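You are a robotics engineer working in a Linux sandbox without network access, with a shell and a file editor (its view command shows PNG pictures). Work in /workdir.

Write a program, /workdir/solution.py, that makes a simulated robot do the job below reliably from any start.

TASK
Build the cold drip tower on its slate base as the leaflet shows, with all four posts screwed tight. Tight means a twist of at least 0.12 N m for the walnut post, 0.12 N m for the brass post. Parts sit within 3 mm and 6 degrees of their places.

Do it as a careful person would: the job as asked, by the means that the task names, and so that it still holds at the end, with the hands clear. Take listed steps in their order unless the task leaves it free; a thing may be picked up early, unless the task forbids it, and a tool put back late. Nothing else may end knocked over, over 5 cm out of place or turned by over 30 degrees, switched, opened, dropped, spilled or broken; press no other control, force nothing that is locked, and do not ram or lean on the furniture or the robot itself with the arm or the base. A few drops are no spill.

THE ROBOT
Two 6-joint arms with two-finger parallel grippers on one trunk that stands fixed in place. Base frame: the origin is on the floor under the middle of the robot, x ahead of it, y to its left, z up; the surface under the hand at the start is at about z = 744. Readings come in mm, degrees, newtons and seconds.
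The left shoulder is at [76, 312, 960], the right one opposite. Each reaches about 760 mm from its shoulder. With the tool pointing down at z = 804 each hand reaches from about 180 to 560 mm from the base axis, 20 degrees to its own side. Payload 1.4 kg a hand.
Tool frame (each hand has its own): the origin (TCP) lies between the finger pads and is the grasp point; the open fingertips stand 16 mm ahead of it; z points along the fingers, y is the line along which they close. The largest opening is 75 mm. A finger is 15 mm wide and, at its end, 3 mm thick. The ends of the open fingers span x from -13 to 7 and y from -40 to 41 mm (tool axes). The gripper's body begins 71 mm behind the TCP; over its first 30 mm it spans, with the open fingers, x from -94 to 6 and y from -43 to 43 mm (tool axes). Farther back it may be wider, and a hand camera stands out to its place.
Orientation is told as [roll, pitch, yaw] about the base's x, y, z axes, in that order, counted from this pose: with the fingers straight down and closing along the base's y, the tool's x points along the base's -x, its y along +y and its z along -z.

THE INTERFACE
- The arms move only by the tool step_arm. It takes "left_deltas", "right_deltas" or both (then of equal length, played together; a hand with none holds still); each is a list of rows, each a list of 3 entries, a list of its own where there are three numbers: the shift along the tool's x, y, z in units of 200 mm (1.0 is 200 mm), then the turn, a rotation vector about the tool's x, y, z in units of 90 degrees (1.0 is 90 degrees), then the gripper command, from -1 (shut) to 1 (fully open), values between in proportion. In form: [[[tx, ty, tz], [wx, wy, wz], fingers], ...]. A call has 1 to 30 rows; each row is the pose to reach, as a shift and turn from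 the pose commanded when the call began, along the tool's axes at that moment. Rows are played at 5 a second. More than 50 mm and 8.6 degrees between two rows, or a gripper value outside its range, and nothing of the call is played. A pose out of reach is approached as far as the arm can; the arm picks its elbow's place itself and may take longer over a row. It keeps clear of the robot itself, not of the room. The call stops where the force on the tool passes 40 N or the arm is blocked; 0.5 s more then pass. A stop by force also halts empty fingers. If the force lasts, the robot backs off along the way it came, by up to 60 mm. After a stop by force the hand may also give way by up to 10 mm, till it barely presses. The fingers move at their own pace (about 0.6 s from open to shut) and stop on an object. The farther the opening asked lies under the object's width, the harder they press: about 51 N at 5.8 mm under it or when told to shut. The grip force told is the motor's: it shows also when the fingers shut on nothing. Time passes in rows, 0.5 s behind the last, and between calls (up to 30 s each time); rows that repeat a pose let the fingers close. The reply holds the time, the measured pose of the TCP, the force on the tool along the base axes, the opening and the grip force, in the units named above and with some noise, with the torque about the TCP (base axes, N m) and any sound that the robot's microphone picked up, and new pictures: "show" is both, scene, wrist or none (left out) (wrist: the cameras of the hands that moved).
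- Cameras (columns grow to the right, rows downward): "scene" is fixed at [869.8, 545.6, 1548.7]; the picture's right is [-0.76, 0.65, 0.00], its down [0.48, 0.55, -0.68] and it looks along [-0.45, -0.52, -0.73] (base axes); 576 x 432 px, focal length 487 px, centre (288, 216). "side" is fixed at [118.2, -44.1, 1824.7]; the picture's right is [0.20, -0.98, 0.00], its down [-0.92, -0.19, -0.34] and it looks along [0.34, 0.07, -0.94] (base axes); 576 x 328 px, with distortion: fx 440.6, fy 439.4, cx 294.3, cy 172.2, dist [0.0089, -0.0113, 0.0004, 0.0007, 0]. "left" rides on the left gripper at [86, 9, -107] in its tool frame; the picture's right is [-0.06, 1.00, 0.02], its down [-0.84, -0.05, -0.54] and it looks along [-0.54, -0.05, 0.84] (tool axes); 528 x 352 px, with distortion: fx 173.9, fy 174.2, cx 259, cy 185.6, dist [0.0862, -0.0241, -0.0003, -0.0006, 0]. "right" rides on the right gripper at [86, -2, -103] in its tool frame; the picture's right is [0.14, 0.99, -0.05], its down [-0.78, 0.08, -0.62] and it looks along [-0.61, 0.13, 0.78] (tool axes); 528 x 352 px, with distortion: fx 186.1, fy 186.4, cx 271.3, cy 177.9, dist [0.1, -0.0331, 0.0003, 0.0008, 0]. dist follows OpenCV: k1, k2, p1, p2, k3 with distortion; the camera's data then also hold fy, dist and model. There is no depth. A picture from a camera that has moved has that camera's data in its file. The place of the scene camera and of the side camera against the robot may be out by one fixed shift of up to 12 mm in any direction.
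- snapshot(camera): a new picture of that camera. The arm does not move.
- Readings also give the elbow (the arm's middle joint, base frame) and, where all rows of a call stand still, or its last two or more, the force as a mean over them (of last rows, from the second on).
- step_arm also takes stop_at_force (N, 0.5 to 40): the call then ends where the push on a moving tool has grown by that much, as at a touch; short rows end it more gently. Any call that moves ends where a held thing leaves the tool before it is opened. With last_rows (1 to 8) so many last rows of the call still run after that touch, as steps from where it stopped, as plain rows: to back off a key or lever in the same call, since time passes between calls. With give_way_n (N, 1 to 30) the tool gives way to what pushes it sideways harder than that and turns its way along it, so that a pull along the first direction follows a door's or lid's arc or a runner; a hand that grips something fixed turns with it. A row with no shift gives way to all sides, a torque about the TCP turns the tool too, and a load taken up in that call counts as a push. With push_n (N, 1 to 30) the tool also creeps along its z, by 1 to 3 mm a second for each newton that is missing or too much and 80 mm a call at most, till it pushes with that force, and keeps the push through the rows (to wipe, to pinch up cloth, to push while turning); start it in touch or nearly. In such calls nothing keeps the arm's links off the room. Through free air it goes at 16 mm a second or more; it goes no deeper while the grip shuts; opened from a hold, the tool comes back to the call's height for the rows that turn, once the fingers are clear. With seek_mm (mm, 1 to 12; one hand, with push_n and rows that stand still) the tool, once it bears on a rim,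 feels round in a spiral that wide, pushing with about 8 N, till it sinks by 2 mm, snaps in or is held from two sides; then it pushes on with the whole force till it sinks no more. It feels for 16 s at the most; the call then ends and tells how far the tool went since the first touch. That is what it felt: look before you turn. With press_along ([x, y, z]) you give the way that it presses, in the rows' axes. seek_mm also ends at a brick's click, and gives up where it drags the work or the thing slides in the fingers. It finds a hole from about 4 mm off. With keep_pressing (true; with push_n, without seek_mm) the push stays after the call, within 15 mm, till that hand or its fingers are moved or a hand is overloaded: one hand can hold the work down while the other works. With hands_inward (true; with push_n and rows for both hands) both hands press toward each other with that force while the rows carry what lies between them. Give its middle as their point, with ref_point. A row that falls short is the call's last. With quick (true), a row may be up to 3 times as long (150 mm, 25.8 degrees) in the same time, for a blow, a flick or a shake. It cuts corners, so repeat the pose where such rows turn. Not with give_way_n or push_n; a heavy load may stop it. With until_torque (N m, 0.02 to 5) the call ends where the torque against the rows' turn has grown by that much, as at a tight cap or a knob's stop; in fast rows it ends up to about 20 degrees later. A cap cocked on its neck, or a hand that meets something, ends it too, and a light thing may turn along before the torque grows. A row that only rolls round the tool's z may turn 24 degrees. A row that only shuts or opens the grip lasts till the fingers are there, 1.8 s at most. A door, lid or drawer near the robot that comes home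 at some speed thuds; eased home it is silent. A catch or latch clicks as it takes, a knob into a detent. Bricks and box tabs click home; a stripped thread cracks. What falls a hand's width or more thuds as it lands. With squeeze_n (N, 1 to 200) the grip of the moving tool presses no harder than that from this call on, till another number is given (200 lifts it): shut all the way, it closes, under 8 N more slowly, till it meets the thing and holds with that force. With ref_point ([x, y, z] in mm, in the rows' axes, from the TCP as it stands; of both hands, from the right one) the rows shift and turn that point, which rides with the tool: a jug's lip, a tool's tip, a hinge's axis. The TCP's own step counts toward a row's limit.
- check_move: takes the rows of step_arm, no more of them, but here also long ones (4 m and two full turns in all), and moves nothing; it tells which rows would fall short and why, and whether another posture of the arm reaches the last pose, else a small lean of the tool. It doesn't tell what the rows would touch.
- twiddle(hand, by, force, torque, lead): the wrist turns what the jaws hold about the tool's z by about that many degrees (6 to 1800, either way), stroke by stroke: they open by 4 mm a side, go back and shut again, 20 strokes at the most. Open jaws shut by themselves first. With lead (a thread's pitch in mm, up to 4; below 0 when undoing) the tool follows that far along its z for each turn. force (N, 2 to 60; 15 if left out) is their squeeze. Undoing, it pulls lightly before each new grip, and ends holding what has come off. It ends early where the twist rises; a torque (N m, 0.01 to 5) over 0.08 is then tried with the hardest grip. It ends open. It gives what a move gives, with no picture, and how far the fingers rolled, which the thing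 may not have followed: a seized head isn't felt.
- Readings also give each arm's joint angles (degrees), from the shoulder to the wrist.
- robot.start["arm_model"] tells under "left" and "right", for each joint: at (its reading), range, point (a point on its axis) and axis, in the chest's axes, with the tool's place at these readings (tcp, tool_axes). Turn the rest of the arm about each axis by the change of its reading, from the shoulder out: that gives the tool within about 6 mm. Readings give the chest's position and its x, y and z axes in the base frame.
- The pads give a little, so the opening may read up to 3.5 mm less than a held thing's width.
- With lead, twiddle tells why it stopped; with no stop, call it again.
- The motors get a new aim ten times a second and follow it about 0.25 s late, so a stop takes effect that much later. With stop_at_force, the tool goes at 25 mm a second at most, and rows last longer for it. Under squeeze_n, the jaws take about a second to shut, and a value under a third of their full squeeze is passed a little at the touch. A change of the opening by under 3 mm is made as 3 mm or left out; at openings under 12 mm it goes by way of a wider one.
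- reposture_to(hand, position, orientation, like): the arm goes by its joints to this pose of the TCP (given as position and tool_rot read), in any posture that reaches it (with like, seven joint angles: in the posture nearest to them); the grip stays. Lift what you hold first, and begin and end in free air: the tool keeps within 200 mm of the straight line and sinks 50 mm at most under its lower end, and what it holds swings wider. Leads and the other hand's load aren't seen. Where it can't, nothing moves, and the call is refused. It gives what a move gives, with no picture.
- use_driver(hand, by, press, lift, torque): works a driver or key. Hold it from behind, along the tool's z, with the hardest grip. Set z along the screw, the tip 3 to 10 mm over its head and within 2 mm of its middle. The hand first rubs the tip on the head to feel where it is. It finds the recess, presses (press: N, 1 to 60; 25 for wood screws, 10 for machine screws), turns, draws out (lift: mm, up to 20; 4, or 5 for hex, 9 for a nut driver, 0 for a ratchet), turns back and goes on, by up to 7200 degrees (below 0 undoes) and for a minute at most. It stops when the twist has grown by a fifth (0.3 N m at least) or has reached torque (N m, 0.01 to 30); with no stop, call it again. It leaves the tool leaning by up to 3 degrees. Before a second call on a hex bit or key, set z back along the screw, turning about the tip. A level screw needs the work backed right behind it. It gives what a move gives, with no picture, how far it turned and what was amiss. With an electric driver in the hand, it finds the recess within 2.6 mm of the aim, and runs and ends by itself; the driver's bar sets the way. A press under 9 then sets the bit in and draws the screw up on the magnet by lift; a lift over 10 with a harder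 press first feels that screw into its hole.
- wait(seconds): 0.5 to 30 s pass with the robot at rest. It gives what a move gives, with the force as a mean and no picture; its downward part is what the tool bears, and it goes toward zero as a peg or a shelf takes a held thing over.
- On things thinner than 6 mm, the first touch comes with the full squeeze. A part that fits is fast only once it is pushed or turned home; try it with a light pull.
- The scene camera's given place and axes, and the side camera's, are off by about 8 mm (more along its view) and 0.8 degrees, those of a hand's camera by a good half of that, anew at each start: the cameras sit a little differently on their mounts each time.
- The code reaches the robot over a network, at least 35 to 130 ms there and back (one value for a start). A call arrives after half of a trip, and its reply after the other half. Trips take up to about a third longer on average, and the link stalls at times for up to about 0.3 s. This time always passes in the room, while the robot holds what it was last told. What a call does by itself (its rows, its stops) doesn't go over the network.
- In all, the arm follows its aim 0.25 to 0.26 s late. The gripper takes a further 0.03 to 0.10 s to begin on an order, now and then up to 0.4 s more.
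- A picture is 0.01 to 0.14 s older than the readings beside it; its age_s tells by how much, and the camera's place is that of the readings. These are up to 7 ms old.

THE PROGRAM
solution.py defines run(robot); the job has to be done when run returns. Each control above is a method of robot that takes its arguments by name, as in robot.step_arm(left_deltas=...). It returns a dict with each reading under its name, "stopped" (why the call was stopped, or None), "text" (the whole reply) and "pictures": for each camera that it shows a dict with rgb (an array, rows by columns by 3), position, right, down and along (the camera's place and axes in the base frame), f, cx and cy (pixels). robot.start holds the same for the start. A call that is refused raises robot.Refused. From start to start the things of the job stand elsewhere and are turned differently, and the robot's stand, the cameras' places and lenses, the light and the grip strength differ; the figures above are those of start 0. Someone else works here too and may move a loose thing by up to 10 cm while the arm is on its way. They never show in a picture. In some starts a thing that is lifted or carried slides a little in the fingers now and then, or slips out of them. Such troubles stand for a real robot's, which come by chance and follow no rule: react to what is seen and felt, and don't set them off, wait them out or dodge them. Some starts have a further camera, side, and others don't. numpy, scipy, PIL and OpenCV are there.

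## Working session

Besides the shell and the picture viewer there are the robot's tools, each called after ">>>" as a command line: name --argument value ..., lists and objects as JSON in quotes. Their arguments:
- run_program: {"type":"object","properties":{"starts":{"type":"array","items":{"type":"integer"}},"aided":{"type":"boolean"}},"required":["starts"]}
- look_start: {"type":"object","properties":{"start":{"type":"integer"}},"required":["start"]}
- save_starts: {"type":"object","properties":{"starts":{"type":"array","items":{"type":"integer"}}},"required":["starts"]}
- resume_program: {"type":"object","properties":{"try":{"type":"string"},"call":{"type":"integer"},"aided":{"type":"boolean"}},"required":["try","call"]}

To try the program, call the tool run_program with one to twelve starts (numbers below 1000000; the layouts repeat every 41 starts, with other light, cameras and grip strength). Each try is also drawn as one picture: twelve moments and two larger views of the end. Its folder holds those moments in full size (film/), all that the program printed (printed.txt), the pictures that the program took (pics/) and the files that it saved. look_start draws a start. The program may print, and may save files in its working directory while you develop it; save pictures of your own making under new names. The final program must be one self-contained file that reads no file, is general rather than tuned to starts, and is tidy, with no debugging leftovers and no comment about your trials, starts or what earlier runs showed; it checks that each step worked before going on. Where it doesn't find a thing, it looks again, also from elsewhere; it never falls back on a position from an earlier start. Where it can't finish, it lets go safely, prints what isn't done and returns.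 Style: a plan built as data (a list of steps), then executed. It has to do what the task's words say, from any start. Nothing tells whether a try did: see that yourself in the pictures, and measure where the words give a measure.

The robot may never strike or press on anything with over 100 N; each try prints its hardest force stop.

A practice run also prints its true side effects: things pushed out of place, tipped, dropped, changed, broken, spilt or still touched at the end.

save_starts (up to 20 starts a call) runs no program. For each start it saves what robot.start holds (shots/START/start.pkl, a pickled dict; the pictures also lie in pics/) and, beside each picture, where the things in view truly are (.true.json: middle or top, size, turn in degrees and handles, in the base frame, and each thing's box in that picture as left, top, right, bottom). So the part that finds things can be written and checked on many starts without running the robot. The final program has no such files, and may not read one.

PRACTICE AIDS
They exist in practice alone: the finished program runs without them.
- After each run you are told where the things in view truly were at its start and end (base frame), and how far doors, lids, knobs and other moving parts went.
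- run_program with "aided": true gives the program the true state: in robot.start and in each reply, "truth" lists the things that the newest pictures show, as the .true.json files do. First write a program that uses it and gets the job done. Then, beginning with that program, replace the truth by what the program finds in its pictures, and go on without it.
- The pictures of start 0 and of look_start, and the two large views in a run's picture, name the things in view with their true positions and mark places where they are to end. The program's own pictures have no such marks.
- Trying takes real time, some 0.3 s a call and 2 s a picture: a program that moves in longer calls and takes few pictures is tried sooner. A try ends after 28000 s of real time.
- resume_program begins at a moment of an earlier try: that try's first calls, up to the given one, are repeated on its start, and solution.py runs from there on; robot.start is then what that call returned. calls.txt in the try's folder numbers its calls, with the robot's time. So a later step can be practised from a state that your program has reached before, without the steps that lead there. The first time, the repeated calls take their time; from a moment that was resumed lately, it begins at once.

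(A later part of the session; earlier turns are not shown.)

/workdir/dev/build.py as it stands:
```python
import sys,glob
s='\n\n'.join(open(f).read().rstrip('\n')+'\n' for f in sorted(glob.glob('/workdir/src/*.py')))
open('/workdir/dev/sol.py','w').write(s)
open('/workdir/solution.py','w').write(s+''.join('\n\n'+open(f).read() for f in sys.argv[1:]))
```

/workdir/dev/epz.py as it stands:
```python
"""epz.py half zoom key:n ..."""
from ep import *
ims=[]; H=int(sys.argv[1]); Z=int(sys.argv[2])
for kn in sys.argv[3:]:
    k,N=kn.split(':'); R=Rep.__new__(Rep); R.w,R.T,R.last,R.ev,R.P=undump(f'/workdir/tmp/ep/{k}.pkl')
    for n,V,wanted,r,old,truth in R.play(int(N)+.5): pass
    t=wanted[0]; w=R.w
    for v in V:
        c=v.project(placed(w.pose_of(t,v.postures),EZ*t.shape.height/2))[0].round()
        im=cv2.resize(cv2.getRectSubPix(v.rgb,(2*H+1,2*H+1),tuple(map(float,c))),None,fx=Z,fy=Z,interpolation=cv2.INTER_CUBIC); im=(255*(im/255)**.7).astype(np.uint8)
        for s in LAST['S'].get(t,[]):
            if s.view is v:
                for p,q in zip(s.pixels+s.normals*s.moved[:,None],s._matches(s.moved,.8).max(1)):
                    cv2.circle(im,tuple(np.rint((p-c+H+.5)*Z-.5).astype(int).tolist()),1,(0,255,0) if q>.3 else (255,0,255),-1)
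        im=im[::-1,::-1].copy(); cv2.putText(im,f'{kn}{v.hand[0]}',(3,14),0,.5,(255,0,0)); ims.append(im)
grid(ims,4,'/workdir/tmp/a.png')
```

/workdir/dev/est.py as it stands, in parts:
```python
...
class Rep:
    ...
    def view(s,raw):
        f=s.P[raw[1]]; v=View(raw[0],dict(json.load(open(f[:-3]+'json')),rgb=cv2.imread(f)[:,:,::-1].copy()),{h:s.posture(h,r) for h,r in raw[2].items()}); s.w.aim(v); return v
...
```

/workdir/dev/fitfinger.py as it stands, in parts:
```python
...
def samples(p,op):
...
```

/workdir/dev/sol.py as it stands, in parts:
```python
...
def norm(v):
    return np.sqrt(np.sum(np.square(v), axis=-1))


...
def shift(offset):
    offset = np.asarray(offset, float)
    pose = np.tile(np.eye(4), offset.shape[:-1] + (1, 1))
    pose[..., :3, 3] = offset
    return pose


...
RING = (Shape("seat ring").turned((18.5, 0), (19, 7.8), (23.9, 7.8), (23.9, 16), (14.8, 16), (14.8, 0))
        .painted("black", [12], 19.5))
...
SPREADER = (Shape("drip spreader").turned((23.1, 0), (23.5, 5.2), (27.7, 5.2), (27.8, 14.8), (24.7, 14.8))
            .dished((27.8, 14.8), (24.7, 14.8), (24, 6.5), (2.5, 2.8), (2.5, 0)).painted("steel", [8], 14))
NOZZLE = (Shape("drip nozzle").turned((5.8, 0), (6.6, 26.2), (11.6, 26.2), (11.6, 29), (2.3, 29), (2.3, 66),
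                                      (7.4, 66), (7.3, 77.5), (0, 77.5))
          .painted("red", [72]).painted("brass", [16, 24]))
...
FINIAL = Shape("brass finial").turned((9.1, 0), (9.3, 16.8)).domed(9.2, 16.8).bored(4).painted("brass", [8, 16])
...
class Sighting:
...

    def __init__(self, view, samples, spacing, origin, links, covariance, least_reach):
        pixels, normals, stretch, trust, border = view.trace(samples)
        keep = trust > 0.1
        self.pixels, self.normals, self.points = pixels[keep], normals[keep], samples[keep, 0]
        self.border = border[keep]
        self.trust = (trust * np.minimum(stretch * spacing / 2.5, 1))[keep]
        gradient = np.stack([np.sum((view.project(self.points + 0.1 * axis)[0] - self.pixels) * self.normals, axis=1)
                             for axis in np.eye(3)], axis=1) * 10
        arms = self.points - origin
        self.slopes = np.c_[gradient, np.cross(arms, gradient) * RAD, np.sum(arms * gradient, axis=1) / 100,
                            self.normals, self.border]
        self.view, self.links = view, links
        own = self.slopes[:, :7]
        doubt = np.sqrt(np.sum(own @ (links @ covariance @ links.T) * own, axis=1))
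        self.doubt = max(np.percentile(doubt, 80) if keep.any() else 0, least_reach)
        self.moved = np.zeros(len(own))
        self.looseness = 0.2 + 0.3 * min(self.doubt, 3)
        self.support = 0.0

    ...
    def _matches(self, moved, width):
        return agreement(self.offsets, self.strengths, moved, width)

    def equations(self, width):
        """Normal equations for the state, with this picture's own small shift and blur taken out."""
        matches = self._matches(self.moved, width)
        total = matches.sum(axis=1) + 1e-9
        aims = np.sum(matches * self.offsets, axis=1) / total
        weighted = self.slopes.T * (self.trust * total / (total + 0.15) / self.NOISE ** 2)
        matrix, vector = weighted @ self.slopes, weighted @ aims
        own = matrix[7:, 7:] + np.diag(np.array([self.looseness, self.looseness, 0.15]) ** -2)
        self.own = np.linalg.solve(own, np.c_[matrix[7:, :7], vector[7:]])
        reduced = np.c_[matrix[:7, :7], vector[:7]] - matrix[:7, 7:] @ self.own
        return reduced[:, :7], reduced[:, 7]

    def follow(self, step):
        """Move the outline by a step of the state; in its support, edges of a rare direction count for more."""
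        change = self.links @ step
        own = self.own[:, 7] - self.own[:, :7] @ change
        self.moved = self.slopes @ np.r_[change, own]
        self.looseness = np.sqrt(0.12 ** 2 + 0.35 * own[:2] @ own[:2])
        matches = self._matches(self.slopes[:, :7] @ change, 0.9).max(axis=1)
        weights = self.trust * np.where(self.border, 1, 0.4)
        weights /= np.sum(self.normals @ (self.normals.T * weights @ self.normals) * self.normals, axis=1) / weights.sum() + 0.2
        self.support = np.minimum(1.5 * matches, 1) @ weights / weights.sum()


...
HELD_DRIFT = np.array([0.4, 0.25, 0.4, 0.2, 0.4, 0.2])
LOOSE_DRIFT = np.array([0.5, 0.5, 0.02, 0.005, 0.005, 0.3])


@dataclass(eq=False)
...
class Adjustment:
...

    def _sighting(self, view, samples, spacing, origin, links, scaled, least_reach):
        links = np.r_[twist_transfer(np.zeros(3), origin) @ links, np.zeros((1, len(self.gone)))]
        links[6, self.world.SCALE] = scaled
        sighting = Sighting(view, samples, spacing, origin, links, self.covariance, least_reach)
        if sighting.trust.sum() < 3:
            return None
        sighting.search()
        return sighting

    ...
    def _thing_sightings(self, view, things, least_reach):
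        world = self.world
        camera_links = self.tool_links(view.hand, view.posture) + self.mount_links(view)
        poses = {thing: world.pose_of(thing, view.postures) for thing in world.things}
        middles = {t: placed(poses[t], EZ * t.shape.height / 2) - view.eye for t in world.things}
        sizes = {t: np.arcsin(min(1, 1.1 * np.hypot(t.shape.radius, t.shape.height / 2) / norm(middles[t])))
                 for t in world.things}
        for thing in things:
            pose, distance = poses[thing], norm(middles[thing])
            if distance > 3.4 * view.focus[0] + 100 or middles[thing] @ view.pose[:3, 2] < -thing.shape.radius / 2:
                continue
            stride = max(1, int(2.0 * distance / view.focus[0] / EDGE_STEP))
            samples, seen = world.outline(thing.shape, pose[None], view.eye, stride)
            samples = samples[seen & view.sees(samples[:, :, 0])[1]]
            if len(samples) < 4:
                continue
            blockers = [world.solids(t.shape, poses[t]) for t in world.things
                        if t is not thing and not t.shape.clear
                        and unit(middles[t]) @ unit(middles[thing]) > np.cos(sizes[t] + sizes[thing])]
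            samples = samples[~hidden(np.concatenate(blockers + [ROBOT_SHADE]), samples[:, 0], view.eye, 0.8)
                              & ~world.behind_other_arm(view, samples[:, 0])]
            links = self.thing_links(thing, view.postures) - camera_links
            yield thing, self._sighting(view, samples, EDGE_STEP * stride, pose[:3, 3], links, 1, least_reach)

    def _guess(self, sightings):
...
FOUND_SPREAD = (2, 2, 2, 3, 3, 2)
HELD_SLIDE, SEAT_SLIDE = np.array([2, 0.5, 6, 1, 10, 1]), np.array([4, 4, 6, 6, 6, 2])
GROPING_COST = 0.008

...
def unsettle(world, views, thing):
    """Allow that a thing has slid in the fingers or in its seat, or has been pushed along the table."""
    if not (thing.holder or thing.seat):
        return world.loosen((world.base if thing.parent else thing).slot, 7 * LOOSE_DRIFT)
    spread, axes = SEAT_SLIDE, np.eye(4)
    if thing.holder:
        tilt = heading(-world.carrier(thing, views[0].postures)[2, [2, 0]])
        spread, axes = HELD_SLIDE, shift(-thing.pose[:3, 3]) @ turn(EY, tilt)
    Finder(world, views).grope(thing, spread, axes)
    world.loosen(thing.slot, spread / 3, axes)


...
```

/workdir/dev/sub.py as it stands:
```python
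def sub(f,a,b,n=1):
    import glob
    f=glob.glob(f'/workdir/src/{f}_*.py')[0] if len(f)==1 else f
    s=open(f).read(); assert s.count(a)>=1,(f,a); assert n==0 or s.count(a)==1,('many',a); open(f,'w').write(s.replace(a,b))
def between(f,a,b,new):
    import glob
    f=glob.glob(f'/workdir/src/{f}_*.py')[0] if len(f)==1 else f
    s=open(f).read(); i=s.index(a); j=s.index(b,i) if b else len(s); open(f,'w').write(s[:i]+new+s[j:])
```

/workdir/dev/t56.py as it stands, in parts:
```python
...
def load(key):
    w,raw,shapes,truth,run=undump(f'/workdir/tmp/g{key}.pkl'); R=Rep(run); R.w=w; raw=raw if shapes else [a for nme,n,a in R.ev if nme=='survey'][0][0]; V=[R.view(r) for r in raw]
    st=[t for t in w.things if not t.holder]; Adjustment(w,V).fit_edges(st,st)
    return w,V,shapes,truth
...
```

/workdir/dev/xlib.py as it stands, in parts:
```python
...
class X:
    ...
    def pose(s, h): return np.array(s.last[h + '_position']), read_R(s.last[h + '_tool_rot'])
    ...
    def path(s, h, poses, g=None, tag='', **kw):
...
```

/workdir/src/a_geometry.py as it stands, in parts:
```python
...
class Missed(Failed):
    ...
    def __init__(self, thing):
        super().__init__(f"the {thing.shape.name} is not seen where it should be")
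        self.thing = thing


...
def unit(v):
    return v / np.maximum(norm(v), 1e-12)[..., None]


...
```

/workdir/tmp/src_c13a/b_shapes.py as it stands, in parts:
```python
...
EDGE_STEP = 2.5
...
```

```bash
cd /workdir; cat dev/ep.py; ls runs | tail -15; df -h /workdir | tail -1
```

```text
"""ep.py make runs... | test part : episodes of held things"""
from est import *
import io
def row(R,n,V,wanted,r,truth):
    t=wanted[0]; e=R.err(t,V,truth); u=twist_between(R.before[0],t.pose); p=R.w.pose_of(t,V[0].postures)
    c=[x for x in truth or [] if x['name']==TN.get(t.shape.name,t.shape.name)]
    tl=min(c,key=lambda x:norm(x['centre']-p[:3,3]))['tilt'] if e is not None else np.nan
    return (n,len(V),nm(t),r.get(t,np.nan),np.full(3,np.nan) if e is None else e,lean(p),tl,u)
if __name__=='__main__' and sys.argv[1]=='make':
  for run in sys.argv[2:]:
    R=Rep(run); ev=R.ev; cuts=[i for i,(nme,n,a) in enumerate(ev) if nme=='reset']; out=[]
    try:
      for a,b in zip([0]+cuts,cuts+[len(ev)]):
        R.ev=ev[a:b]; held=ev[a][0]=='reset' and ev[a][2][4]
        if held: f=io.BytesIO(); Pk(f).dump((R.w,R.T,R.last,R.ev,R.P))
        rows=[row(R,n,V,wanted,r,truth) for n,V,wanted,r,old,truth in R.play() if wanted[0].holder]
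        if held and rows:
            out.append(rows)
            if any(norm(x[4])>3 and x[1]>1 or abs(x[5]-x[6])>5 or norm(x[7][:3])>5 or norm(x[7][3:])>6 for x in rows): open(f'/workdir/tmp/ep/{run[9:]}_{ev[a][1]}.pkl','wb').write(f.getvalue())
    except Exception as e: print(run,'ERR',repr(e))
    pickle.dump(out,open(f'/workdir/tmp/ep/{run}.rows','wb')); print(run,len(out),flush=True)
def one(f):
    R=Rep.__new__(Rep); R.w,R.T,R.last,R.ev,R.P=undump(f)
    return [row(R,n,V,wanted,r,truth)+(per_view(V,wanted[:1]),) for n,V,wanted,r,old,truth in R.play(R.ev[0][1]+70) if wanted[0].holder]
def bad(r): return r[1]>1 and (norm(r[4])>4 or abs(r[5]-r[6])>6)
if __name__=='__main__' and sys.argv[1]=='test':
    import multiprocessing as mp,collections
    F=sorted(glob.glob('/workdir/tmp/ep/*.pkl')); O=dict(zip([os.path.basename(f)[:-4] for f in F],mp.Pool(2).map(one,F,1))); pickle.dump(O,open(f'/workdir/tmp/ep/{sys.argv[2]}.res','wb'))
    C=collections.Counter(r[2][-7:] for v in O.values() for r in v if bad(r)); A=[r for v in O.values() for r in v]
    print(sys.argv[2],len(A),'bad',sum(C.values()),dict(C),'low',sum(r[3]<.35 for r in A),'rms',np.sqrt(np.nanmean([min(norm(r[4]),6)**2 for r in A if r[1]>1])).round(3))
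if __name__=='__main__' and sys.argv[1]=='diff':
    A,B=[pickle.load(open(f'/workdir/tmp/ep/{k}.res','rb')) for k in sys.argv[2:4]]
    s=lambda v:''.join('X' if bad(r) else '.' for r in v)
    print('; '.join(f'{k} {A[k][0][2][-6:]} {s(A[k])}>{s(B[k])}' for k in A if s(A[k])!=s(B[k]) or 'all' in sys.argv and 'X' in s(B[k])))
if __name__=='__main__' and sys.argv[1]=='show':
    for k in sys.argv[2:]:
        for r in one(f'/workdir/tmp/ep/{k}.pkl'): print(k[:3],r[0],r[8],r[4].round(1),round(r[5]),r[6],r[7][[0,2,4]].round(1))
026_start276
026_start283
026_start284
026_start285
027_start287
027_start289
027_start299
027_start304
027_start306
027_start309
027_start317
027_start318
027_start322
027_start324
off
/dev/vda        252G   25G   58G  30% /
```

```bash
cd /workdir; cp -r src tmp/src_c14_0; python3 - <<'E'
import sys; sys.path.insert(0,'/workdir/dev')
from sub import *
sub('c','''    def __init__(self, view, samples, spacing, origin, links, covariance, least_reach):
''','''    def __init__(self, view, samples, spacing, origin, links, covariance, least_reach, vagueness):
''')
sub('c','''                            self.normals, self.border]
        self.view, self.links = view, links
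''','''                            gradient @ unit(samples[:, 0].sum(axis=0) - len(samples) * view.eye), self.normals, self.border]
        self.view, self.links, self.vagueness = view, links, vagueness
''')
sub('c','''        """Normal equations for the state, with this picture's own small shift and blur taken out."""''','''        """Normal equations for the state, with this picture's own error in depth, small shift and blur taken out."""''')
sub('c','''np.array([self.looseness, self.looseness, 0.15])''','''np.array([self.vagueness, self.looseness, self.looseness, 0.15])''')
sub('c','''0.35 * own[:2] @ own[:2])
        matches = self._matches(self.slopes[:, :7] @ change, 0.9).max(axis=1)''','''0.35 * own[1:3] @ own[1:3])
        matches = self._matches(self.slopes[:, :8] @ np.r_[change, own[0]], 0.9).max(axis=1)''')
sub('c','''    def _sighting(self, view, samples, spacing, origin, links, scaled, least_reach):''','''    def _sighting(self, view, samples, spacing, origin, links, scaled, least_reach, vagueness=0.01):''')
sub('c','''self.covariance, least_reach)
        if sighting''','''self.covariance, least_reach, vagueness)
        if sighting''')
sub('c','''            yield thing, self._sighting(view, samples, EDGE_STEP * stride, pose[:3, 3], links, 1, least_reach)
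''','''            vagueness = HELD_VAGUENESS if thing.holder == view.hand else VAGUENESS * distance
            yield thing, self._sighting(view, samples, EDGE_STEP * stride, pose[:3, 3], links, 1, least_reach, vagueness)
''')
sub('c','''LOOSE_DRIFT = np.array([0.5, 0.5, 0.02, 0.005, 0.005, 0.3])
''','''LOOSE_DRIFT = np.array([0.5, 0.5, 0.02, 0.005, 0.005, 0.3])
VAGUENESS, HELD_VAGUENESS = 0.0001, 5.0
''')
E
python3 dev/build.py; cat dev/est.py | head -60; grep -n "def unit" -A3 src/a_geometry.py; grep -n "NOZZLE = " -B1 -A6 src/b_shapes.py;  grep -n "^RING = " -B1 -A4 src/b_shapes.py
```

```text
"""replay a run's estimator events with the present code"""
from ck import *
import json,copy as _c
cv2.setNumThreads(1)
TN={'slate base':'slate tower base','seat ring':'black seat ring','amber glass':'amber grounds glass','blue glass':'blue water glass'}
class Rep:
    def __init__(s,run,fresh=False):
        s.dir=sorted(glob.glob(f'/workdir/runs/{run}*'))[0]; s.ev=pickle.load(open(s.dir+'/events.pkl','rb')); s.fresh=fresh
        s.P=sorted([f for f in glob.glob(s.dir+'/pics/*.png') if not os.path.basename(f).startswith('000_')],key=lambda f:int(os.path.basename(f).split('_')[0]))
        s.start=pickle.load(open(s.dir+'/start.pkl','rb')); s.w=World(s.start); s.last={}; s.T={}
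    def posture(s,h,raw):
        old=s.last.get(h)
        if old is not None and old.n==raw[0]: return old
        p=Posture(raw[1],raw[2],error_terms(raw[1],raw[3]),np.zeros(6)); p.n=raw[0]; p.command=raw[3]
        s.last[h]=p; return p
    def view(s,raw):
        f=s.P[raw[1]]; v=View(raw[0],dict(json.load(open(f[:-3]+'json')),rgb=cv2.imread(f)[:,:,::-1].copy()),{h:s.posture(h,r) for h,r in raw[2].items()}); s.w.aim(v); return v
    def sync(s,old):
        w=s.w; B=w.base.pose@inverse([p for i,n,p,*_ in old if n=='slate base'][0])
        for i,n,p,holder,parent,seat in old:
            if i not in s.T:
                c=[t for t in w.things if t.shape.name==n and t not in s.T.values() and norm((t.pose-B@p)[:3,3])<15]
                s.T[i]=c[0] if c else w.add(SHAPES[n],B@p,(1,1,1,1,1,1))
            s.T[i].seat=seat or None
        w.things=[s.T[i] for i,*_ in old]
    def play(s,upto=1e9):
        for name,n,a in s.ev:
            w=s.w
            if n>upto: return
            if name=='survey':
                f=s.dir+'/survey.pkl'
                if s.fresh or not os.path.exists(f):
                    s.V=[s.view(r) for r in a[0]]; survey(w,s.V,[p.shape for p in PLAN]); dump(w,f)
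                else: s.w=w=undump(f)
                w.covariance*=4
                if w.base.pose[0,0]<0: w.base.pose=w.base.pose@turn(EZ,180)
            elif name=='track':
                s.sync(a[5]); V=[s.view(r) for r in a[0]]; wanted=[s.T[i] for i in a[2]]
                s.before=[t.pose for t in wanted]; s.args=(w,V,[s.T[i] for i in a[1]],wanted,a[3])
                if n==upto: return
                r=track(*s.args); yield n,V,wanted,r,{s.T[i]:v for i,v in a[4].items()},a[6]
            elif name=='reset' and a[0] in s.T: w.reset(s.T[a[0]],*a[1:5],parent=s.T.get(a[5]))
            elif name=='loosen' and a[0] in s.T: w.loosen(s.T[a[0]].slot,*a[1:])
            elif name=='tell_ends': tell_ends(w,[s.view(r) for r in a[0]],s.T[a[1]])
            elif name=='find_base_again': find_base_again(Finder(w,[s.view(r) for r in a[0]]))
    def err(s,t,V,truth):
        w=s.w; g=lambda t:placed(w.pose_of(t,V[0].postures),EZ*t.shape.height*w.scale/2)
        b=[x['centre'] for x in truth or [] if x['name']==TN['slate base']]
        if not b: return None
        e=[g(t)-g(w.base)-np.subtract(x['centre'],b[0]) for x in truth if x['name']==TN.get(t.shape.name,t.shape.name)]
        e=min(e,key=norm,default=None); return e if e is not None and norm(e)<25 else None
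def per_view(V,wanted):
    return ' '.join(nm(t)[:9]+'='+'/'.join(''.join(f'{x.support:.2f}'[1:] for x in LAST['S'].get(t,[]) if x.view is v) or '-' for v in V) for t in wanted)
exec(os.environ.get('X',''))
if __name__=='__main__':
    R=Rep(sys.argv[1],'fresh' in sys.argv); lo,hi=int(sys.argv[2]),int(sys.argv[3]); os.makedirs('/workdir/runs/off',exist_ok=True)
    for n,V,wanted,r,old,truth in R.play(hi+.5):
        if n>=lo:
            e=R.err(wanted[0],V,truth); overlay(LAST['S'],f'/workdir/runs/off/o{n:04d}')
            print(n,''.join(v.hand[0] for v in V),per_view(V,wanted+[R.w.base]*(R.w.base not in wanted)),'' if e is None else e.round(1),*[v.posture.slack.round(1) for v in V if 'slack' in sys.argv])
40:def unit(v):
41-    return v / np.maximum(norm(v), 1e-12)[..., None]
42-
43-
252-            .dished((27.8, 14.8), (24.7, 14.8), (24, 6.5), (2.5, 2.8), (2.5, 0)).painted("steel", [8], 14))
253:NOZZLE = (Shape("drip nozzle").turned((5.8, 0), (6.6, 26.2), (11.6, 26.2), (11.6, 29), (2.3, 29), (2.3, 66),
254-                                      (7.4, 66), (7.3, 77.5), (0, 77.5))
255-          .painted("red", [72]).painted("brass", [16, 24]))
256-COVER = (Shape("walnut cover").turned((23.4, 0), (24, 5.7), (27.4, 5.7), (27.5, 12.9), (7.8, 12.9), (7.1, 25.8), (0, 25.8))
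257-         .painted("walnut", [10], 19).painted("brass", [20]))
258-FINIAL = Shape("brass finial").turned((9.1, 0), (9.3, 16.8)).domed(9.2, 16.8).bored(4).painted("brass", [8, 16])
259-HOLDER = Shape("wooden holder").turned((15.2, 0), (15.3, 26), (7.2, 26), (7.2, 0)).painted("beech", [16], 10)
242-          .glazed((23.2, 4.2), (25.6, 69.8)).painted("glass", [24, 48]))
243:RING = (Shape("seat ring").turned((18.5, 0), (19, 7.8), (23.9, 7.8), (23.9, 16), (14.8, 16), (14.8, 0))
244-        .painted("black", [12], 19.5))
245-AMBER_GLASS = (Shape("amber glass").turned((13.6, 0), (14, 13.8), (27, 13.8), (27, 65.7), (24.5, 65.7))
246-               .glazed((24.5, GLASS_FLOOR), (24.5, 65.7)).painted("amber", [24, 48]))
247-BLUE_GLASS = (Shape("blue glass").turned((13.6, 0), (14, 13.8), (27, 13.8), (27, 79.7), (24.5, 79.7))
```

```bash
cd /workdir/dev; time python3 ep.py test v5 2>&1 | tail -3; python3 ep.py diff g8 v5
```

```text
v5 920 bad 107 {'preader': 16, '_nozzle': 11, '_finial': 24, 'at_ring': 12, 'coaster': 16, 'r_glass': 5, 'ng_deck': 1, 'ut_post': 9, 'rt_deck': 2, 'e_glass': 7, 't_cover': 4} low 2 rms 2.729
127_1960 reader ..X.............>................; 128_1418 t_ring .XXX.>.....; 129_1406 t_ring .X....>......; 129_1521 nozzle .XX...>......; 134_1625 t_ring .XXX.>.....; 134_1676 _glass .....X.>.......; 134_1735 nozzle ..XXXXXX.>..X......; 139_1755 t_ring .X.XXXX>.....XX; 139_1822 t_ring .X.......>.........; 147_2101 reader .............XX.>................; 147_2550 nozzle .XXXXX>......; 154_101 oaster ....X...>........; 154_1620 nozzle ..X.....>.XX.....; 154_1927 finial .XX..>.....; 177_1323 reader .XXXX>.....; 177_1651 nozzle .XXXXXXX>........; 193_1549 reader ......>.X....; 193_1817 t_ring .XXX..>......; 196_103 oaster ....X.XX>...XXXX.; 196_2527 nozzle .XX.....>........;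 200_412 t_post .X.......>.........; 204_1618 reader .XX...>......; 204_2027 finial .XX...>.X....; 250_101 oaster ......X.....X>.XXXXXXXXXXXX; 250_1726 t_ring .XXX.>.....; 250_1839 nozzle .XXX....>........; 256_1528 t_ring .XX....>.......; 256_156 t_post .XX....>.......; 269_1684 t_ring .XXX.....>.........; 269_1765 t_ring .X......>........; 283_156 t_post ..............>.XX....XXXXXXX; 285_1644 nozzle ..X....>...XX..; 287_1907 finial .XXXX>...X.; 289_1586 t_ring .XX....>.......; 304_101 oaster .X..>....; 306_1659 _glass ..XXXXX>.XXXXXX; 324_1307 _glass ........X>.........; 324_1631 _glass ......>.....X; 324_1692 nozzle ...X...>.......
real	5m24.257s
user	10m27.273s
sys	0m7.026s
```

```bash
cd /workdir/dev; python3 ep.py diff g8 v5 all | tr ';' '\n' | awk -F'>' '$2 ~ /X/' | tr '\n' ';'; echo; python3 ep.py show 250_101 283_156 196_103 285_1644
```

```text
127_1547 reader .X..............>.X..............; 134_1735 nozzle ..XXXXXX.>..X......; 134_2054 finial .XXX.>.XXX.; 139_1755 t_ring .X.XXXX>.....XX; 147_1816 reader .XXXXXXXXXXX....>.XXXXXXXXXXX....; 154_1620 nozzle ..X.....>.XX.....; 193_1549 reader ......>.X....; 196_103 oaster ....X.XX>...XXXX.; 200_1425 reader ....X>....X; 200_1482 reader .XX....>.XX....; 204_2027 finial .XX...>.X....; 205_2607 finial .XXXX>.XXXX; 250_101 oaster ......X.....X>.XXXXXXXXXXXX; 255_106 _glass .XXXXX>.XXXXX; 255_765 g_deck ....X.>....X.; 269_1265 t_ring .XXXXXXXXX....>.XXXXXXXXX....; 283_156 t_post ..............>.XX....XXXXXXX; 285_1644 nozzle ..X....>...XX..; 287_1907 finial .XXXX>...X.; 306_1538 t_deck .X.X..>.X.X..; 306_1659 _glass ..XXXXX>.XXXXXX; 306_1716 nozzle .XXXXXX>.XXXXXX; 306_1783 _cover ..XXXX>..XXXX; 306_1838 finial ...X.>...X.; 306_1889 finial .XXXXXXXX>.XXXXXXXX; 306_2038 finial .XXXX>.XXXX; 306_2143 finial ...XX.>...XX.;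 324_1573 t_ring .X....>.X....; 324_1631 _glass ......>.....X;
250 104 cork_coas=.90 [1.9 0.2 2.3] 1 0 [ 0.1  0.2 -0.2]
250 111 cork_coas=.94/.72 [ 2.4 -2.   5.1] 1 1 [ 2.7 -4.  -0.7]
250 115 cork_coas=.93/.87 [ 2.3 -2.   5.9] 1 1 [-0.  -0.  -0.4]
250 121 cork_coas=.94/.78 [ 2.5 -0.9  4.4] 6 1 [-1.3  1.6 -4.3]
250 123 cork_coas=.93/.87 [ 2.4 -0.9  4.2] 7 1 [-0.1  0.1 -0.9]
250 127 cork_coas=.98/.79 [ 1.5 -0.7  4.2] 7 2 [-0.   0.  -0.3]
250 131 cork_coas=.91/.80 [ 2.9 -2.6  2.8] 7 2 [ 1.4  1.  -0.7]
250 135 cork_coas=.72/.95 [ 3.5 -3.5  2.1] 12 4 [ 1.   0.1 -0.5]
250 139 cork_coas=.86/.84 [ 2.8 -2.2  3.1] 4 6 [-0.4 -0.3  0.3]
250 143 cork_coas=.82/.88 [ 1.6 -0.5  3.9] 13 4 [-2.9 -1.1 -5.7]
250 149 cork_coas=.81/.95 [ 2.6 -2.   2.2] 15 6 [ 1.1  0.9 -0.2]
250 151 cork_coas=.81/.92 [ 2.6 -2.   2.1] 15 6 [-0.1  0.2 -0.2]
250 155 cork_coas=.96/.95 [ 2.3 -2.4  2.8] 13 3 [0.1 0.3 0.9]
283 159 walnut_po=.96 [-1.4 -0.2 -1.8] 2 1 [ 0.5 -0.8  0.8]
283 166 walnut_po=.90/.78 [ 0.8  2.8 -3. ] 0 0 [-1.8  3.1 -0.9]
283 170 walnut_po=.91/.86 [ 1.6  3.2 -3.4] 0 0 [-0.2  0.3  0.1]
283 174 walnut_po=.93/.83 [-0.2  2.8 -2.5] 0 0 [ 0.5 -0.8 -0.2]
283 178 walnut_po=.93/.75 [-1.5  2.1 -1.2] 0 0 [ 1.  -2.1  0.3]
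283 182 walnut_po=.92/.90 [-2.2  2.7 -1.2] 0 0 [ 0.2 -0.6 -0.1]
283 186 walnut_po=.93/.91 [-2.3  2.7 -1.3] 0 0 [ 0.4 -0.5 -0.1]
283 190 walnut_po=.90/.72 [-3.3  2.1 -1.1] 0 0 [ 0.3 -0.9  0.2]
283 194 walnut_po=.89/.67 [-3.3  2.2 -1.2] 0 1 [ 1.3 -0.9  0.8]
283 198 walnut_po=.90/.71 [-0.8  4.6 -3.6] 1 0 [-0.2  1.   0.5]
283 202 walnut_po=.88/.74 [ 0.6  4.2 -4.2] 0 1 [0.6 0.3 0.8]
283 206 walnut_po=.89/.79 [ 0.4  4.4 -4.8] 1 0 [0.2 0.5 0.5]
283 210 walnut_po=.88/.72 [ 1.7  4.5 -4.9] 1 1 [0.  0.3 0.3]
283 214 walnut_po=.87/.56 [ 1.   5.5 -3.1] 2 0 [ 0.8 -1.   0.7]
196 106 cork_coas=.94 [-0.2  0.5 -0.2] 1 0 [0.8 0.4 1.3]
196 113 cork_coas=.52/.60 [-1.1  1.3  1.1] 2 1 [ 1.6 -1.7 -2.3]
196 117 cork_coas=.93/.35 [-0.7  0.2  0.4] 11 12 [0. 0. 0.]
196 128 cork_coas=.93/.83 [ 0.5 -0.3 10.2] 20 14 [ 3.2 -7.6  7.6]
196 132 cork_coas=.93/.52 [ 7.9 -3.  12.3] 11 1 [-1.1  1.1 -2.7]
196 136 cork_coas=.99/.72 [ 1.4 -1.   8.7] 7 4 [ -0.1  -0.7 -11.7]
196 140 cork_coas=.99/.75 [6.5 3.4 4.9] 2 1 [-3.2  4.8 -3.5]
196 144 cork_coas=.99/.70 [ 0.1 -3.4  1.9] 3 1 [-0.8  1.   1.3]
285 1647 drip_nozz=.72 [-2.5  0.5  2.4] 0 0 [-0.3  0.1 -0.3]
285 1654 drip_nozz=.75/- [-0.4 -0.6  2.7] 28 27 [-0.7  0.5 -1.1]
285 1658 drip_nozz=.75/- [-1.  -0.3  3.6] 27 26 [ 0.2 -0.4  0.1]
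285 1664 drip_nozz=.79/.71 [ 0.3 -0.4  4.3] 1 1 [-0.5 -0.7  1.2]
285 1668 drip_nozz=.66/.81 [ 1.3 -0.1  4.2] 1 1 [ 0.2 -0.2  0.4]
285 1672 drip_nozz=.66/.75 [ 0.4 -0.2  2.5] 0 0 [ 0.   0.7 -1.4]
285 1676 drip_nozz=.70/.84 [-0.2 -0.   2.6] 0 1 [-0.   0.3 -0.2]
```

```bash
cd /workdir; python3 - <<'E'
import sys; sys.path.insert(0,'/workdir/dev')
from sub import *
sub('c','''            vagueness = HELD_VAGUENESS if thing.holder == view.hand else VAGUENESS * distance
''','''            vagueness = HELD_VAGUENESS.get(thing.shape, 0) * (thing.holder == view.hand)
''')
sub('c','''VAGUENESS, HELD_VAGUENESS = 0.0001, 5.0
''','''# Dark or shiny parts, half hidden by the fingers, tell their distance from that hand's camera only within so many mm.
HELD_VAGUENESS = dict.fromkeys((RING, SPREADER, NOZZLE, FINIAL), 5.0)
''')
sub('c','least_reach, vagueness=0.01):','least_reach, vagueness=0.0):')
sub('c','np.array([self.vagueness, self.looseness','np.array([self.vagueness + 0.01, self.looseness')
sub('d','''        spread, axes = HELD_SLIDE, shift(''','''        spread, axes = HELD_SLIDE[len(views) > 1], shift(''')
sub('d','''HELD_SLIDE, SEAT_SLIDE = np.array([2, 0.5, 6, 1, 10, 1]), np.array([4, 4, 6, 6, 6, 2])
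''','''HELD_SLIDE = [np.array([2, 0.5, 6, 1, 10, 1]), np.array([6, 0.5, 6, 1, 10, 1])]
SEAT_SLIDE = np.array([4, 4, 6, 6, 6, 2])
''')
E
python3 dev/build.py; cd dev;  time python3 ep.py test v5b 2>&1 | tail -3; python3 ep.py diff v5 v5b
```

```text
v5b 920 bad 84 {'_finial': 27, 'e_glass': 6, '_nozzle': 11, 'at_ring': 4, 'preader': 15, 'coaster': 6, 'ut_post': 3, 'r_glass': 6, 'rt_deck': 2, 't_cover': 4} low 1 rms 2.738
127_1547 reader .X..............>................; 131_2272 finial .............>.....X.......; 134_1676 _glass .......>.....X.; 147_1816 reader .XXXXXXXXXXX....>.XXXXXXXX.XX....; 154_101 oaster ........>....X...; 193_1549 reader .X....>.XX...; 196_103 oaster ...XXXX.>....X.XX; 200_412 t_post .........>.X.......; 250_101 oaster .XXXXXXXXXXXX>......X......; 255_765 g_deck ....X.>......; 256_156 t_post .......>.XX....; 269_1265 t_ring .XXXXXXXXX....>.......X......; 283_156 t_post .XX....XXXXXXX>..............; 284_1811 finial ......>....XX; 304_101 oaster ....>.X..; 306_1659 _glass .XXXXXX>..XXXXX; 324_1307 _glass .........>........X; 324_1631 _glass .....X>......
real	5m22.633s
user	10m25.237s
sys	0m7.305s
```

```bash
cd /workdir/dev; python3 ep.py show 147_1816 205_2607 134_2054 284_1811; python3 epz.py 45 4 147_1816:1819 147_1816:1830 2>&1 | tail -3
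```

```text
147 1819 drip_spre=.73 [10.2  5.6 -5.3] 3 1 [ 0.6 -0.3  0.6]
147 1826 drip_spre=.67/.28 [11.1 -0.9 -6.5] 1 5 [-0.1  0.1  0. ]
147 1830 drip_spre=.68/.39 [14.5  0.8 -8.5] 1 4 [-1.4  2.7  0.3]
147 1836 drip_spre=.55/.55 [ 5.2  1.  -4. ] 1 3 [ 5.  -8.  -0.7]
147 1838 drip_spre=.57/.56 [ 4.6  0.9 -3.8] 1 3 [ 0.5 -0.8 -0.1]
147 1842 drip_spre=.52/.51 [ 5.1  1.1 -3.3] 1 4 [ 0.2 -0.7  0.1]
147 1846 drip_spre=.50/.52 [ 3.9  0.3 -1.8] 0 3 [ 0.  -1.2  1.3]
147 1850 drip_spre=.55/.51 [ 4.  -0.1 -2.6] 0 4 [ 0.1  0.4 -0.5]
147 1854 drip_spre=.59/.30 [ 3.9  0.2 -3.1] 1 4 [ 0.2  1.1 -1. ]
147 1858 drip_spre=.53/.57 [-0.9 -0.2  0. ] 8 9 [ 3.9 -6.6  8.8]
147 1864 drip_spre=.55/.54 [-0.9  0.7  3.1] 9 1 [-1.8 -3.   3.6]
147 1866 drip_spre=.58/.52 [-1.   1.   3.5] 9 1 [-0.2 -0.  -0. ]
147 1870 drip_spre=.53/.57 [0.5 1.2 2.8] 8 3 [-0.1  0.6  1.3]
147 1874 drip_spre=.50/.50 [1.4 1.1 2.5] 8 3 [-0.2  1.5  1.2]
147 1878 drip_spre=.52/.54 [1.  1.3 3. ] 7 4 [-0.2 -0.7  1.7]
147 1882 drip_spre=.49/.58 [0.3 1.2 1.8] 6 5 [ 1.5 -0.4  3.5]
205 2610 brass_fin=.67 [ 6.1 -1.  -0.1] 73 89 [-2.3 -2.3  5. ]
205 2619 brass_fin=.86/.68 [5.  3.6 1.2] 90 88 [-0.3 -4.5 16.3]
205 2623 brass_fin=.85/.70 [5.6 2.9 0.5] 90 88 [ 0.2 -0.3  0.3]
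205 2627 brass_fin=.86/.49 [5.2 2.9 0.9] 91 88 [ 0.2 -0.2 -0. ]
205 2631 brass_fin=.87/.59 [5.7 3.  1.1] 90 88 [ 0.3 -0.3 -0. ]
134 2057 brass_fin=.98 [3.8 3.7 0. ] 1 2 [-0.7 -0.6 -0.2]
134 2064 brass_fin=.95/.86 [ 4.1  1.  -0.2] 2 3 [ 0.5 -0.8  0.8]
134 2068 brass_fin=.95/.86 [ 4.2  0.6 -1. ] 1 2 [-0.  -0.2 -0.1]
134 2072 brass_fin=.79/.81 [ 4.3  0.7 -0.2] 1 2 [0.1 0.2 0.1]
134 2076 brass_fin=.00/.93 [ 3.7  0.6 -0.4] 1 1 [-0.2 -0.2 -0.4]
284 1814 brass_fin=.00 [-0.2  4.9 -0.3] 3 1 [0.8 0.8 0.9]
284 1821 brass_fin=.74/.91 [ 0.3  0.6 -0.1] 0 3 [ 0.9 -0.   0.9]
284 1825 brass_fin=.81/.94 [-0.2  0.3 -0.1] 1 5 [ 0.3 -0.1  0.3]
284 1829 brass_fin=.69/.72 [-0.9  1.1  0.2] 1 5 [0.3 0.1 0.6]
284 1833 brass_fin=.90/.71 [-0.9  0.8 -6.5] 5 6 [-5.3  4.3 -3.6]
284 1837 brass_fin=.83/.76 [-0.6  0.3 -6.6] 5 5 [ 0.2  0.1 -0.1]
```

```bash
cd /workdir/dev; cat epz.py | head -30; python3 epz.py 40 4 284_1811:1829 284_1811:1833 284_1811:1837 2>&1 | tail -3; python3 - <<'E'
import pickle,numpy as np
for k in ('v5','v5b'):
    for r in pickle.load(open(f'/workdir/tmp/ep/{k}.res','rb'))['284_1811']: print(k,r[0],r[8],r[4].round(1),r[7][[0,2,4]].round(1))
E
```

```text
"""epz.py half zoom key:n ..."""
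from ep import *
ims=[]; H=int(sys.argv[1]); Z=int(sys.argv[2])
for kn in sys.argv[3:]:
    k,N=kn.split(':'); R=Rep.__new__(Rep); R.w,R.T,R.last,R.ev,R.P=undump(f'/workdir/tmp/ep/{k}.pkl')
    for n,V,wanted,r,old,truth in R.play(int(N)+.5): pass
    t=wanted[0]; w=R.w
    for v in V:
        c=v.project(placed(w.pose_of(t,v.postures),EZ*t.shape.height/2))[0].round()
        im=cv2.resize(cv2.getRectSubPix(v.rgb,(2*H+1,2*H+1),tuple(map(float,c))),None,fx=Z,fy=Z,interpolation=cv2.INTER_CUBIC); im=(255*(im/255)**.7).astype(np.uint8)
        for s in LAST['S'].get(t,[]):
            if s.view is v:
                for p,q in zip(s.pixels+s.normals*s.moved[:,None],s._matches(s.moved,.8).max(1)):
                    cv2.circle(im,tuple(np.rint((p-c+H+.5)*Z-.5).astype(int).tolist()),1,(0,255,0) if q>.3 else (255,0,255),-1)
        im=im[::-1,::-1].copy(); cv2.putText(im,f'{kn}{v.hand[0]}',(3,14),0,.5,(255,0,0)); ims.append(im)
grid(ims,4,'/workdir/tmp/a.png')
v5 1814 brass_fin=.00 [-0.2  4.9 -0.3] [0.8 0.8 0.9]
v5 1821 brass_fin=.74/.91 [ 0.3  0.6 -0.1] [ 0.9 -0.   0.9]
v5 1825 brass_fin=.84/.92 [-0.2  0.3 -0.1] [ 0.2 -0.2  0.1]
v5 1829 brass_fin=.60/.76 [-0.9  1.1  0.2] [0.4 0.  0.6]
v5 1833 brass_fin=.91/.54 [-0.8  0.9  0.5] [-0.4 -0.4  0.2]
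v5 1837 brass_fin=.87/.62 [-0.8  0.4  0.2] [-0.   0.2 -0.1]
v5b 1814 brass_fin=.00 [-0.2  4.9 -0.3] [0.8 0.8 0.9]
v5b 1821 brass_fin=.74/.91 [ 0.3  0.6 -0.1] [ 0.9 -0.   0.9]
v5b 1825 brass_fin=.81/.94 [-0.2  0.3 -0.1] [ 0.3 -0.1  0.3]
v5b 1829 brass_fin=.69/.72 [-0.9  1.1  0.2] [0.3 0.1 0.6]
v5b 1833 brass_fin=.90/.71 [-0.9  0.8 -6.5] [-5.3  4.3 -3.6]
v5b 1837 brass_fin=.83/.76 [-0.6  0.3 -6.6] [ 0.2  0.1 -0.1]
```

View /workdir/tmp/a.png

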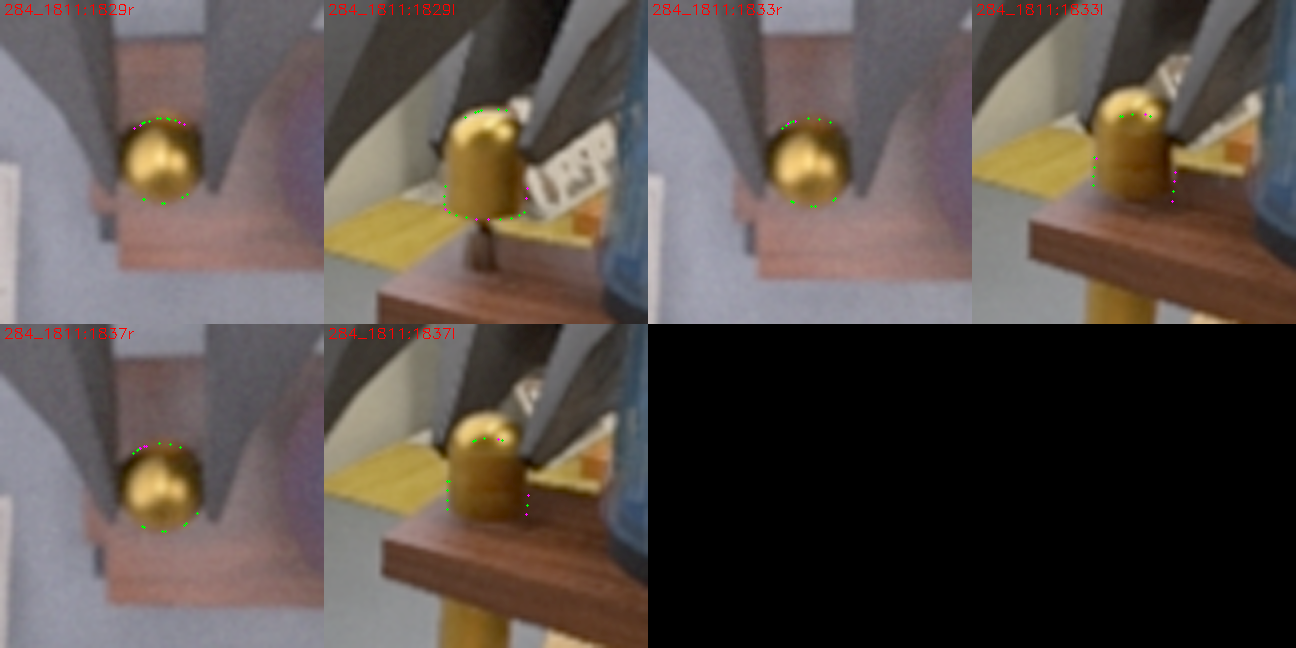

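```bash
cd /workdir/dev; python3 - <<'E'
import pickle,numpy as np
for key in ('269_1265','131_2272','193_1549','127_1547'):
  for k in ('v5','v5b'):
    print(key,k,' | '.join(f"{r[8][10:]} {np.linalg.norm(r[4]):.0f}" for r in pickle.load(open(f'/workdir/tmp/ep/{k}.res','rb'))[key]))
E
```

```text
269_1265 v5 .86 2 | .91/.52 10 | .86/.50 9 | .79/.41 9 | .95/.62 8 | .78/.44 8 | .84/.41 9 | .93/.63 8 | .42/.69 7 | .48/.76 6 | .76/.80 2 | .76/.66 1 | .79/.63 1 | .80/.90 1
269_1265 v5b .86 2 | .87/.66 1 | .85/.68 1 | .78/.59 1 | .91/.56 1 | .77/.64 1 | .82/.57 1 | .94/.59 6 | .81/.75 2 | .81/.74 2 | .88/.89 0 | .70/.60 1 | .77/.63 1 | .79/.92 1
131_2272 v5 .97 4 | .67/.84 2 | .70/.88 2 | .68/.80 1 | .77/.74 1 | .52/.53 1 | .57/.70 2 | .53/.34 1 | .88/.59 2 | .87/.96 3 | .82/.97 2 | .88/.93 2 | .70/.97 2
131_2272 v5b .97 4 | .66/.84 2 | .71/.87 2 | .68/.80 1 | .77/.71 1 | .60/.62 9 | .60/.69 2 | .54/.34 1 | .83/.59 2 | .86/.00 3 | .79/.98 2 | .82/.94 2 | .70/.97 2
193_1549 v5 .81 13 | .64/.63 6 | .61/.37 1 | .55/.61 1 | .54/.64 1 | .46/.57 1
193_1549 v5b .81 13 | .64/.63 6 | .64/.52 5 | .55/.59 1 | .55/.60 1 | .50/.58 1
127_1547 v5 .75 5 | .67/.40 6 | .66/.62 1 | .63/.70 2 | .61/.68 2 | .68/.63 2 | .62/.68 2 | .66/.65 2 | .73/.79 1 | .71/.79 1 | .53/.56 1 | .61/.63 1 | .59/.72 1 | .62/.60 1 | .65/.71 1 | .66/.69 1
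127_1547 v5b .75 5 | .65/.79 1 | .66/.62 1 | .59/.72 2 | .60/.68 2 | .68/.62 2 | .63/.68 2 | .66/.64 2 | .73/.76 1 | .71/.79 1 | .56/.56 1 | .61/.63 1 | .60/.72 1 | .61/.61 1 | .63/.73 1 | .66/.73 1
```

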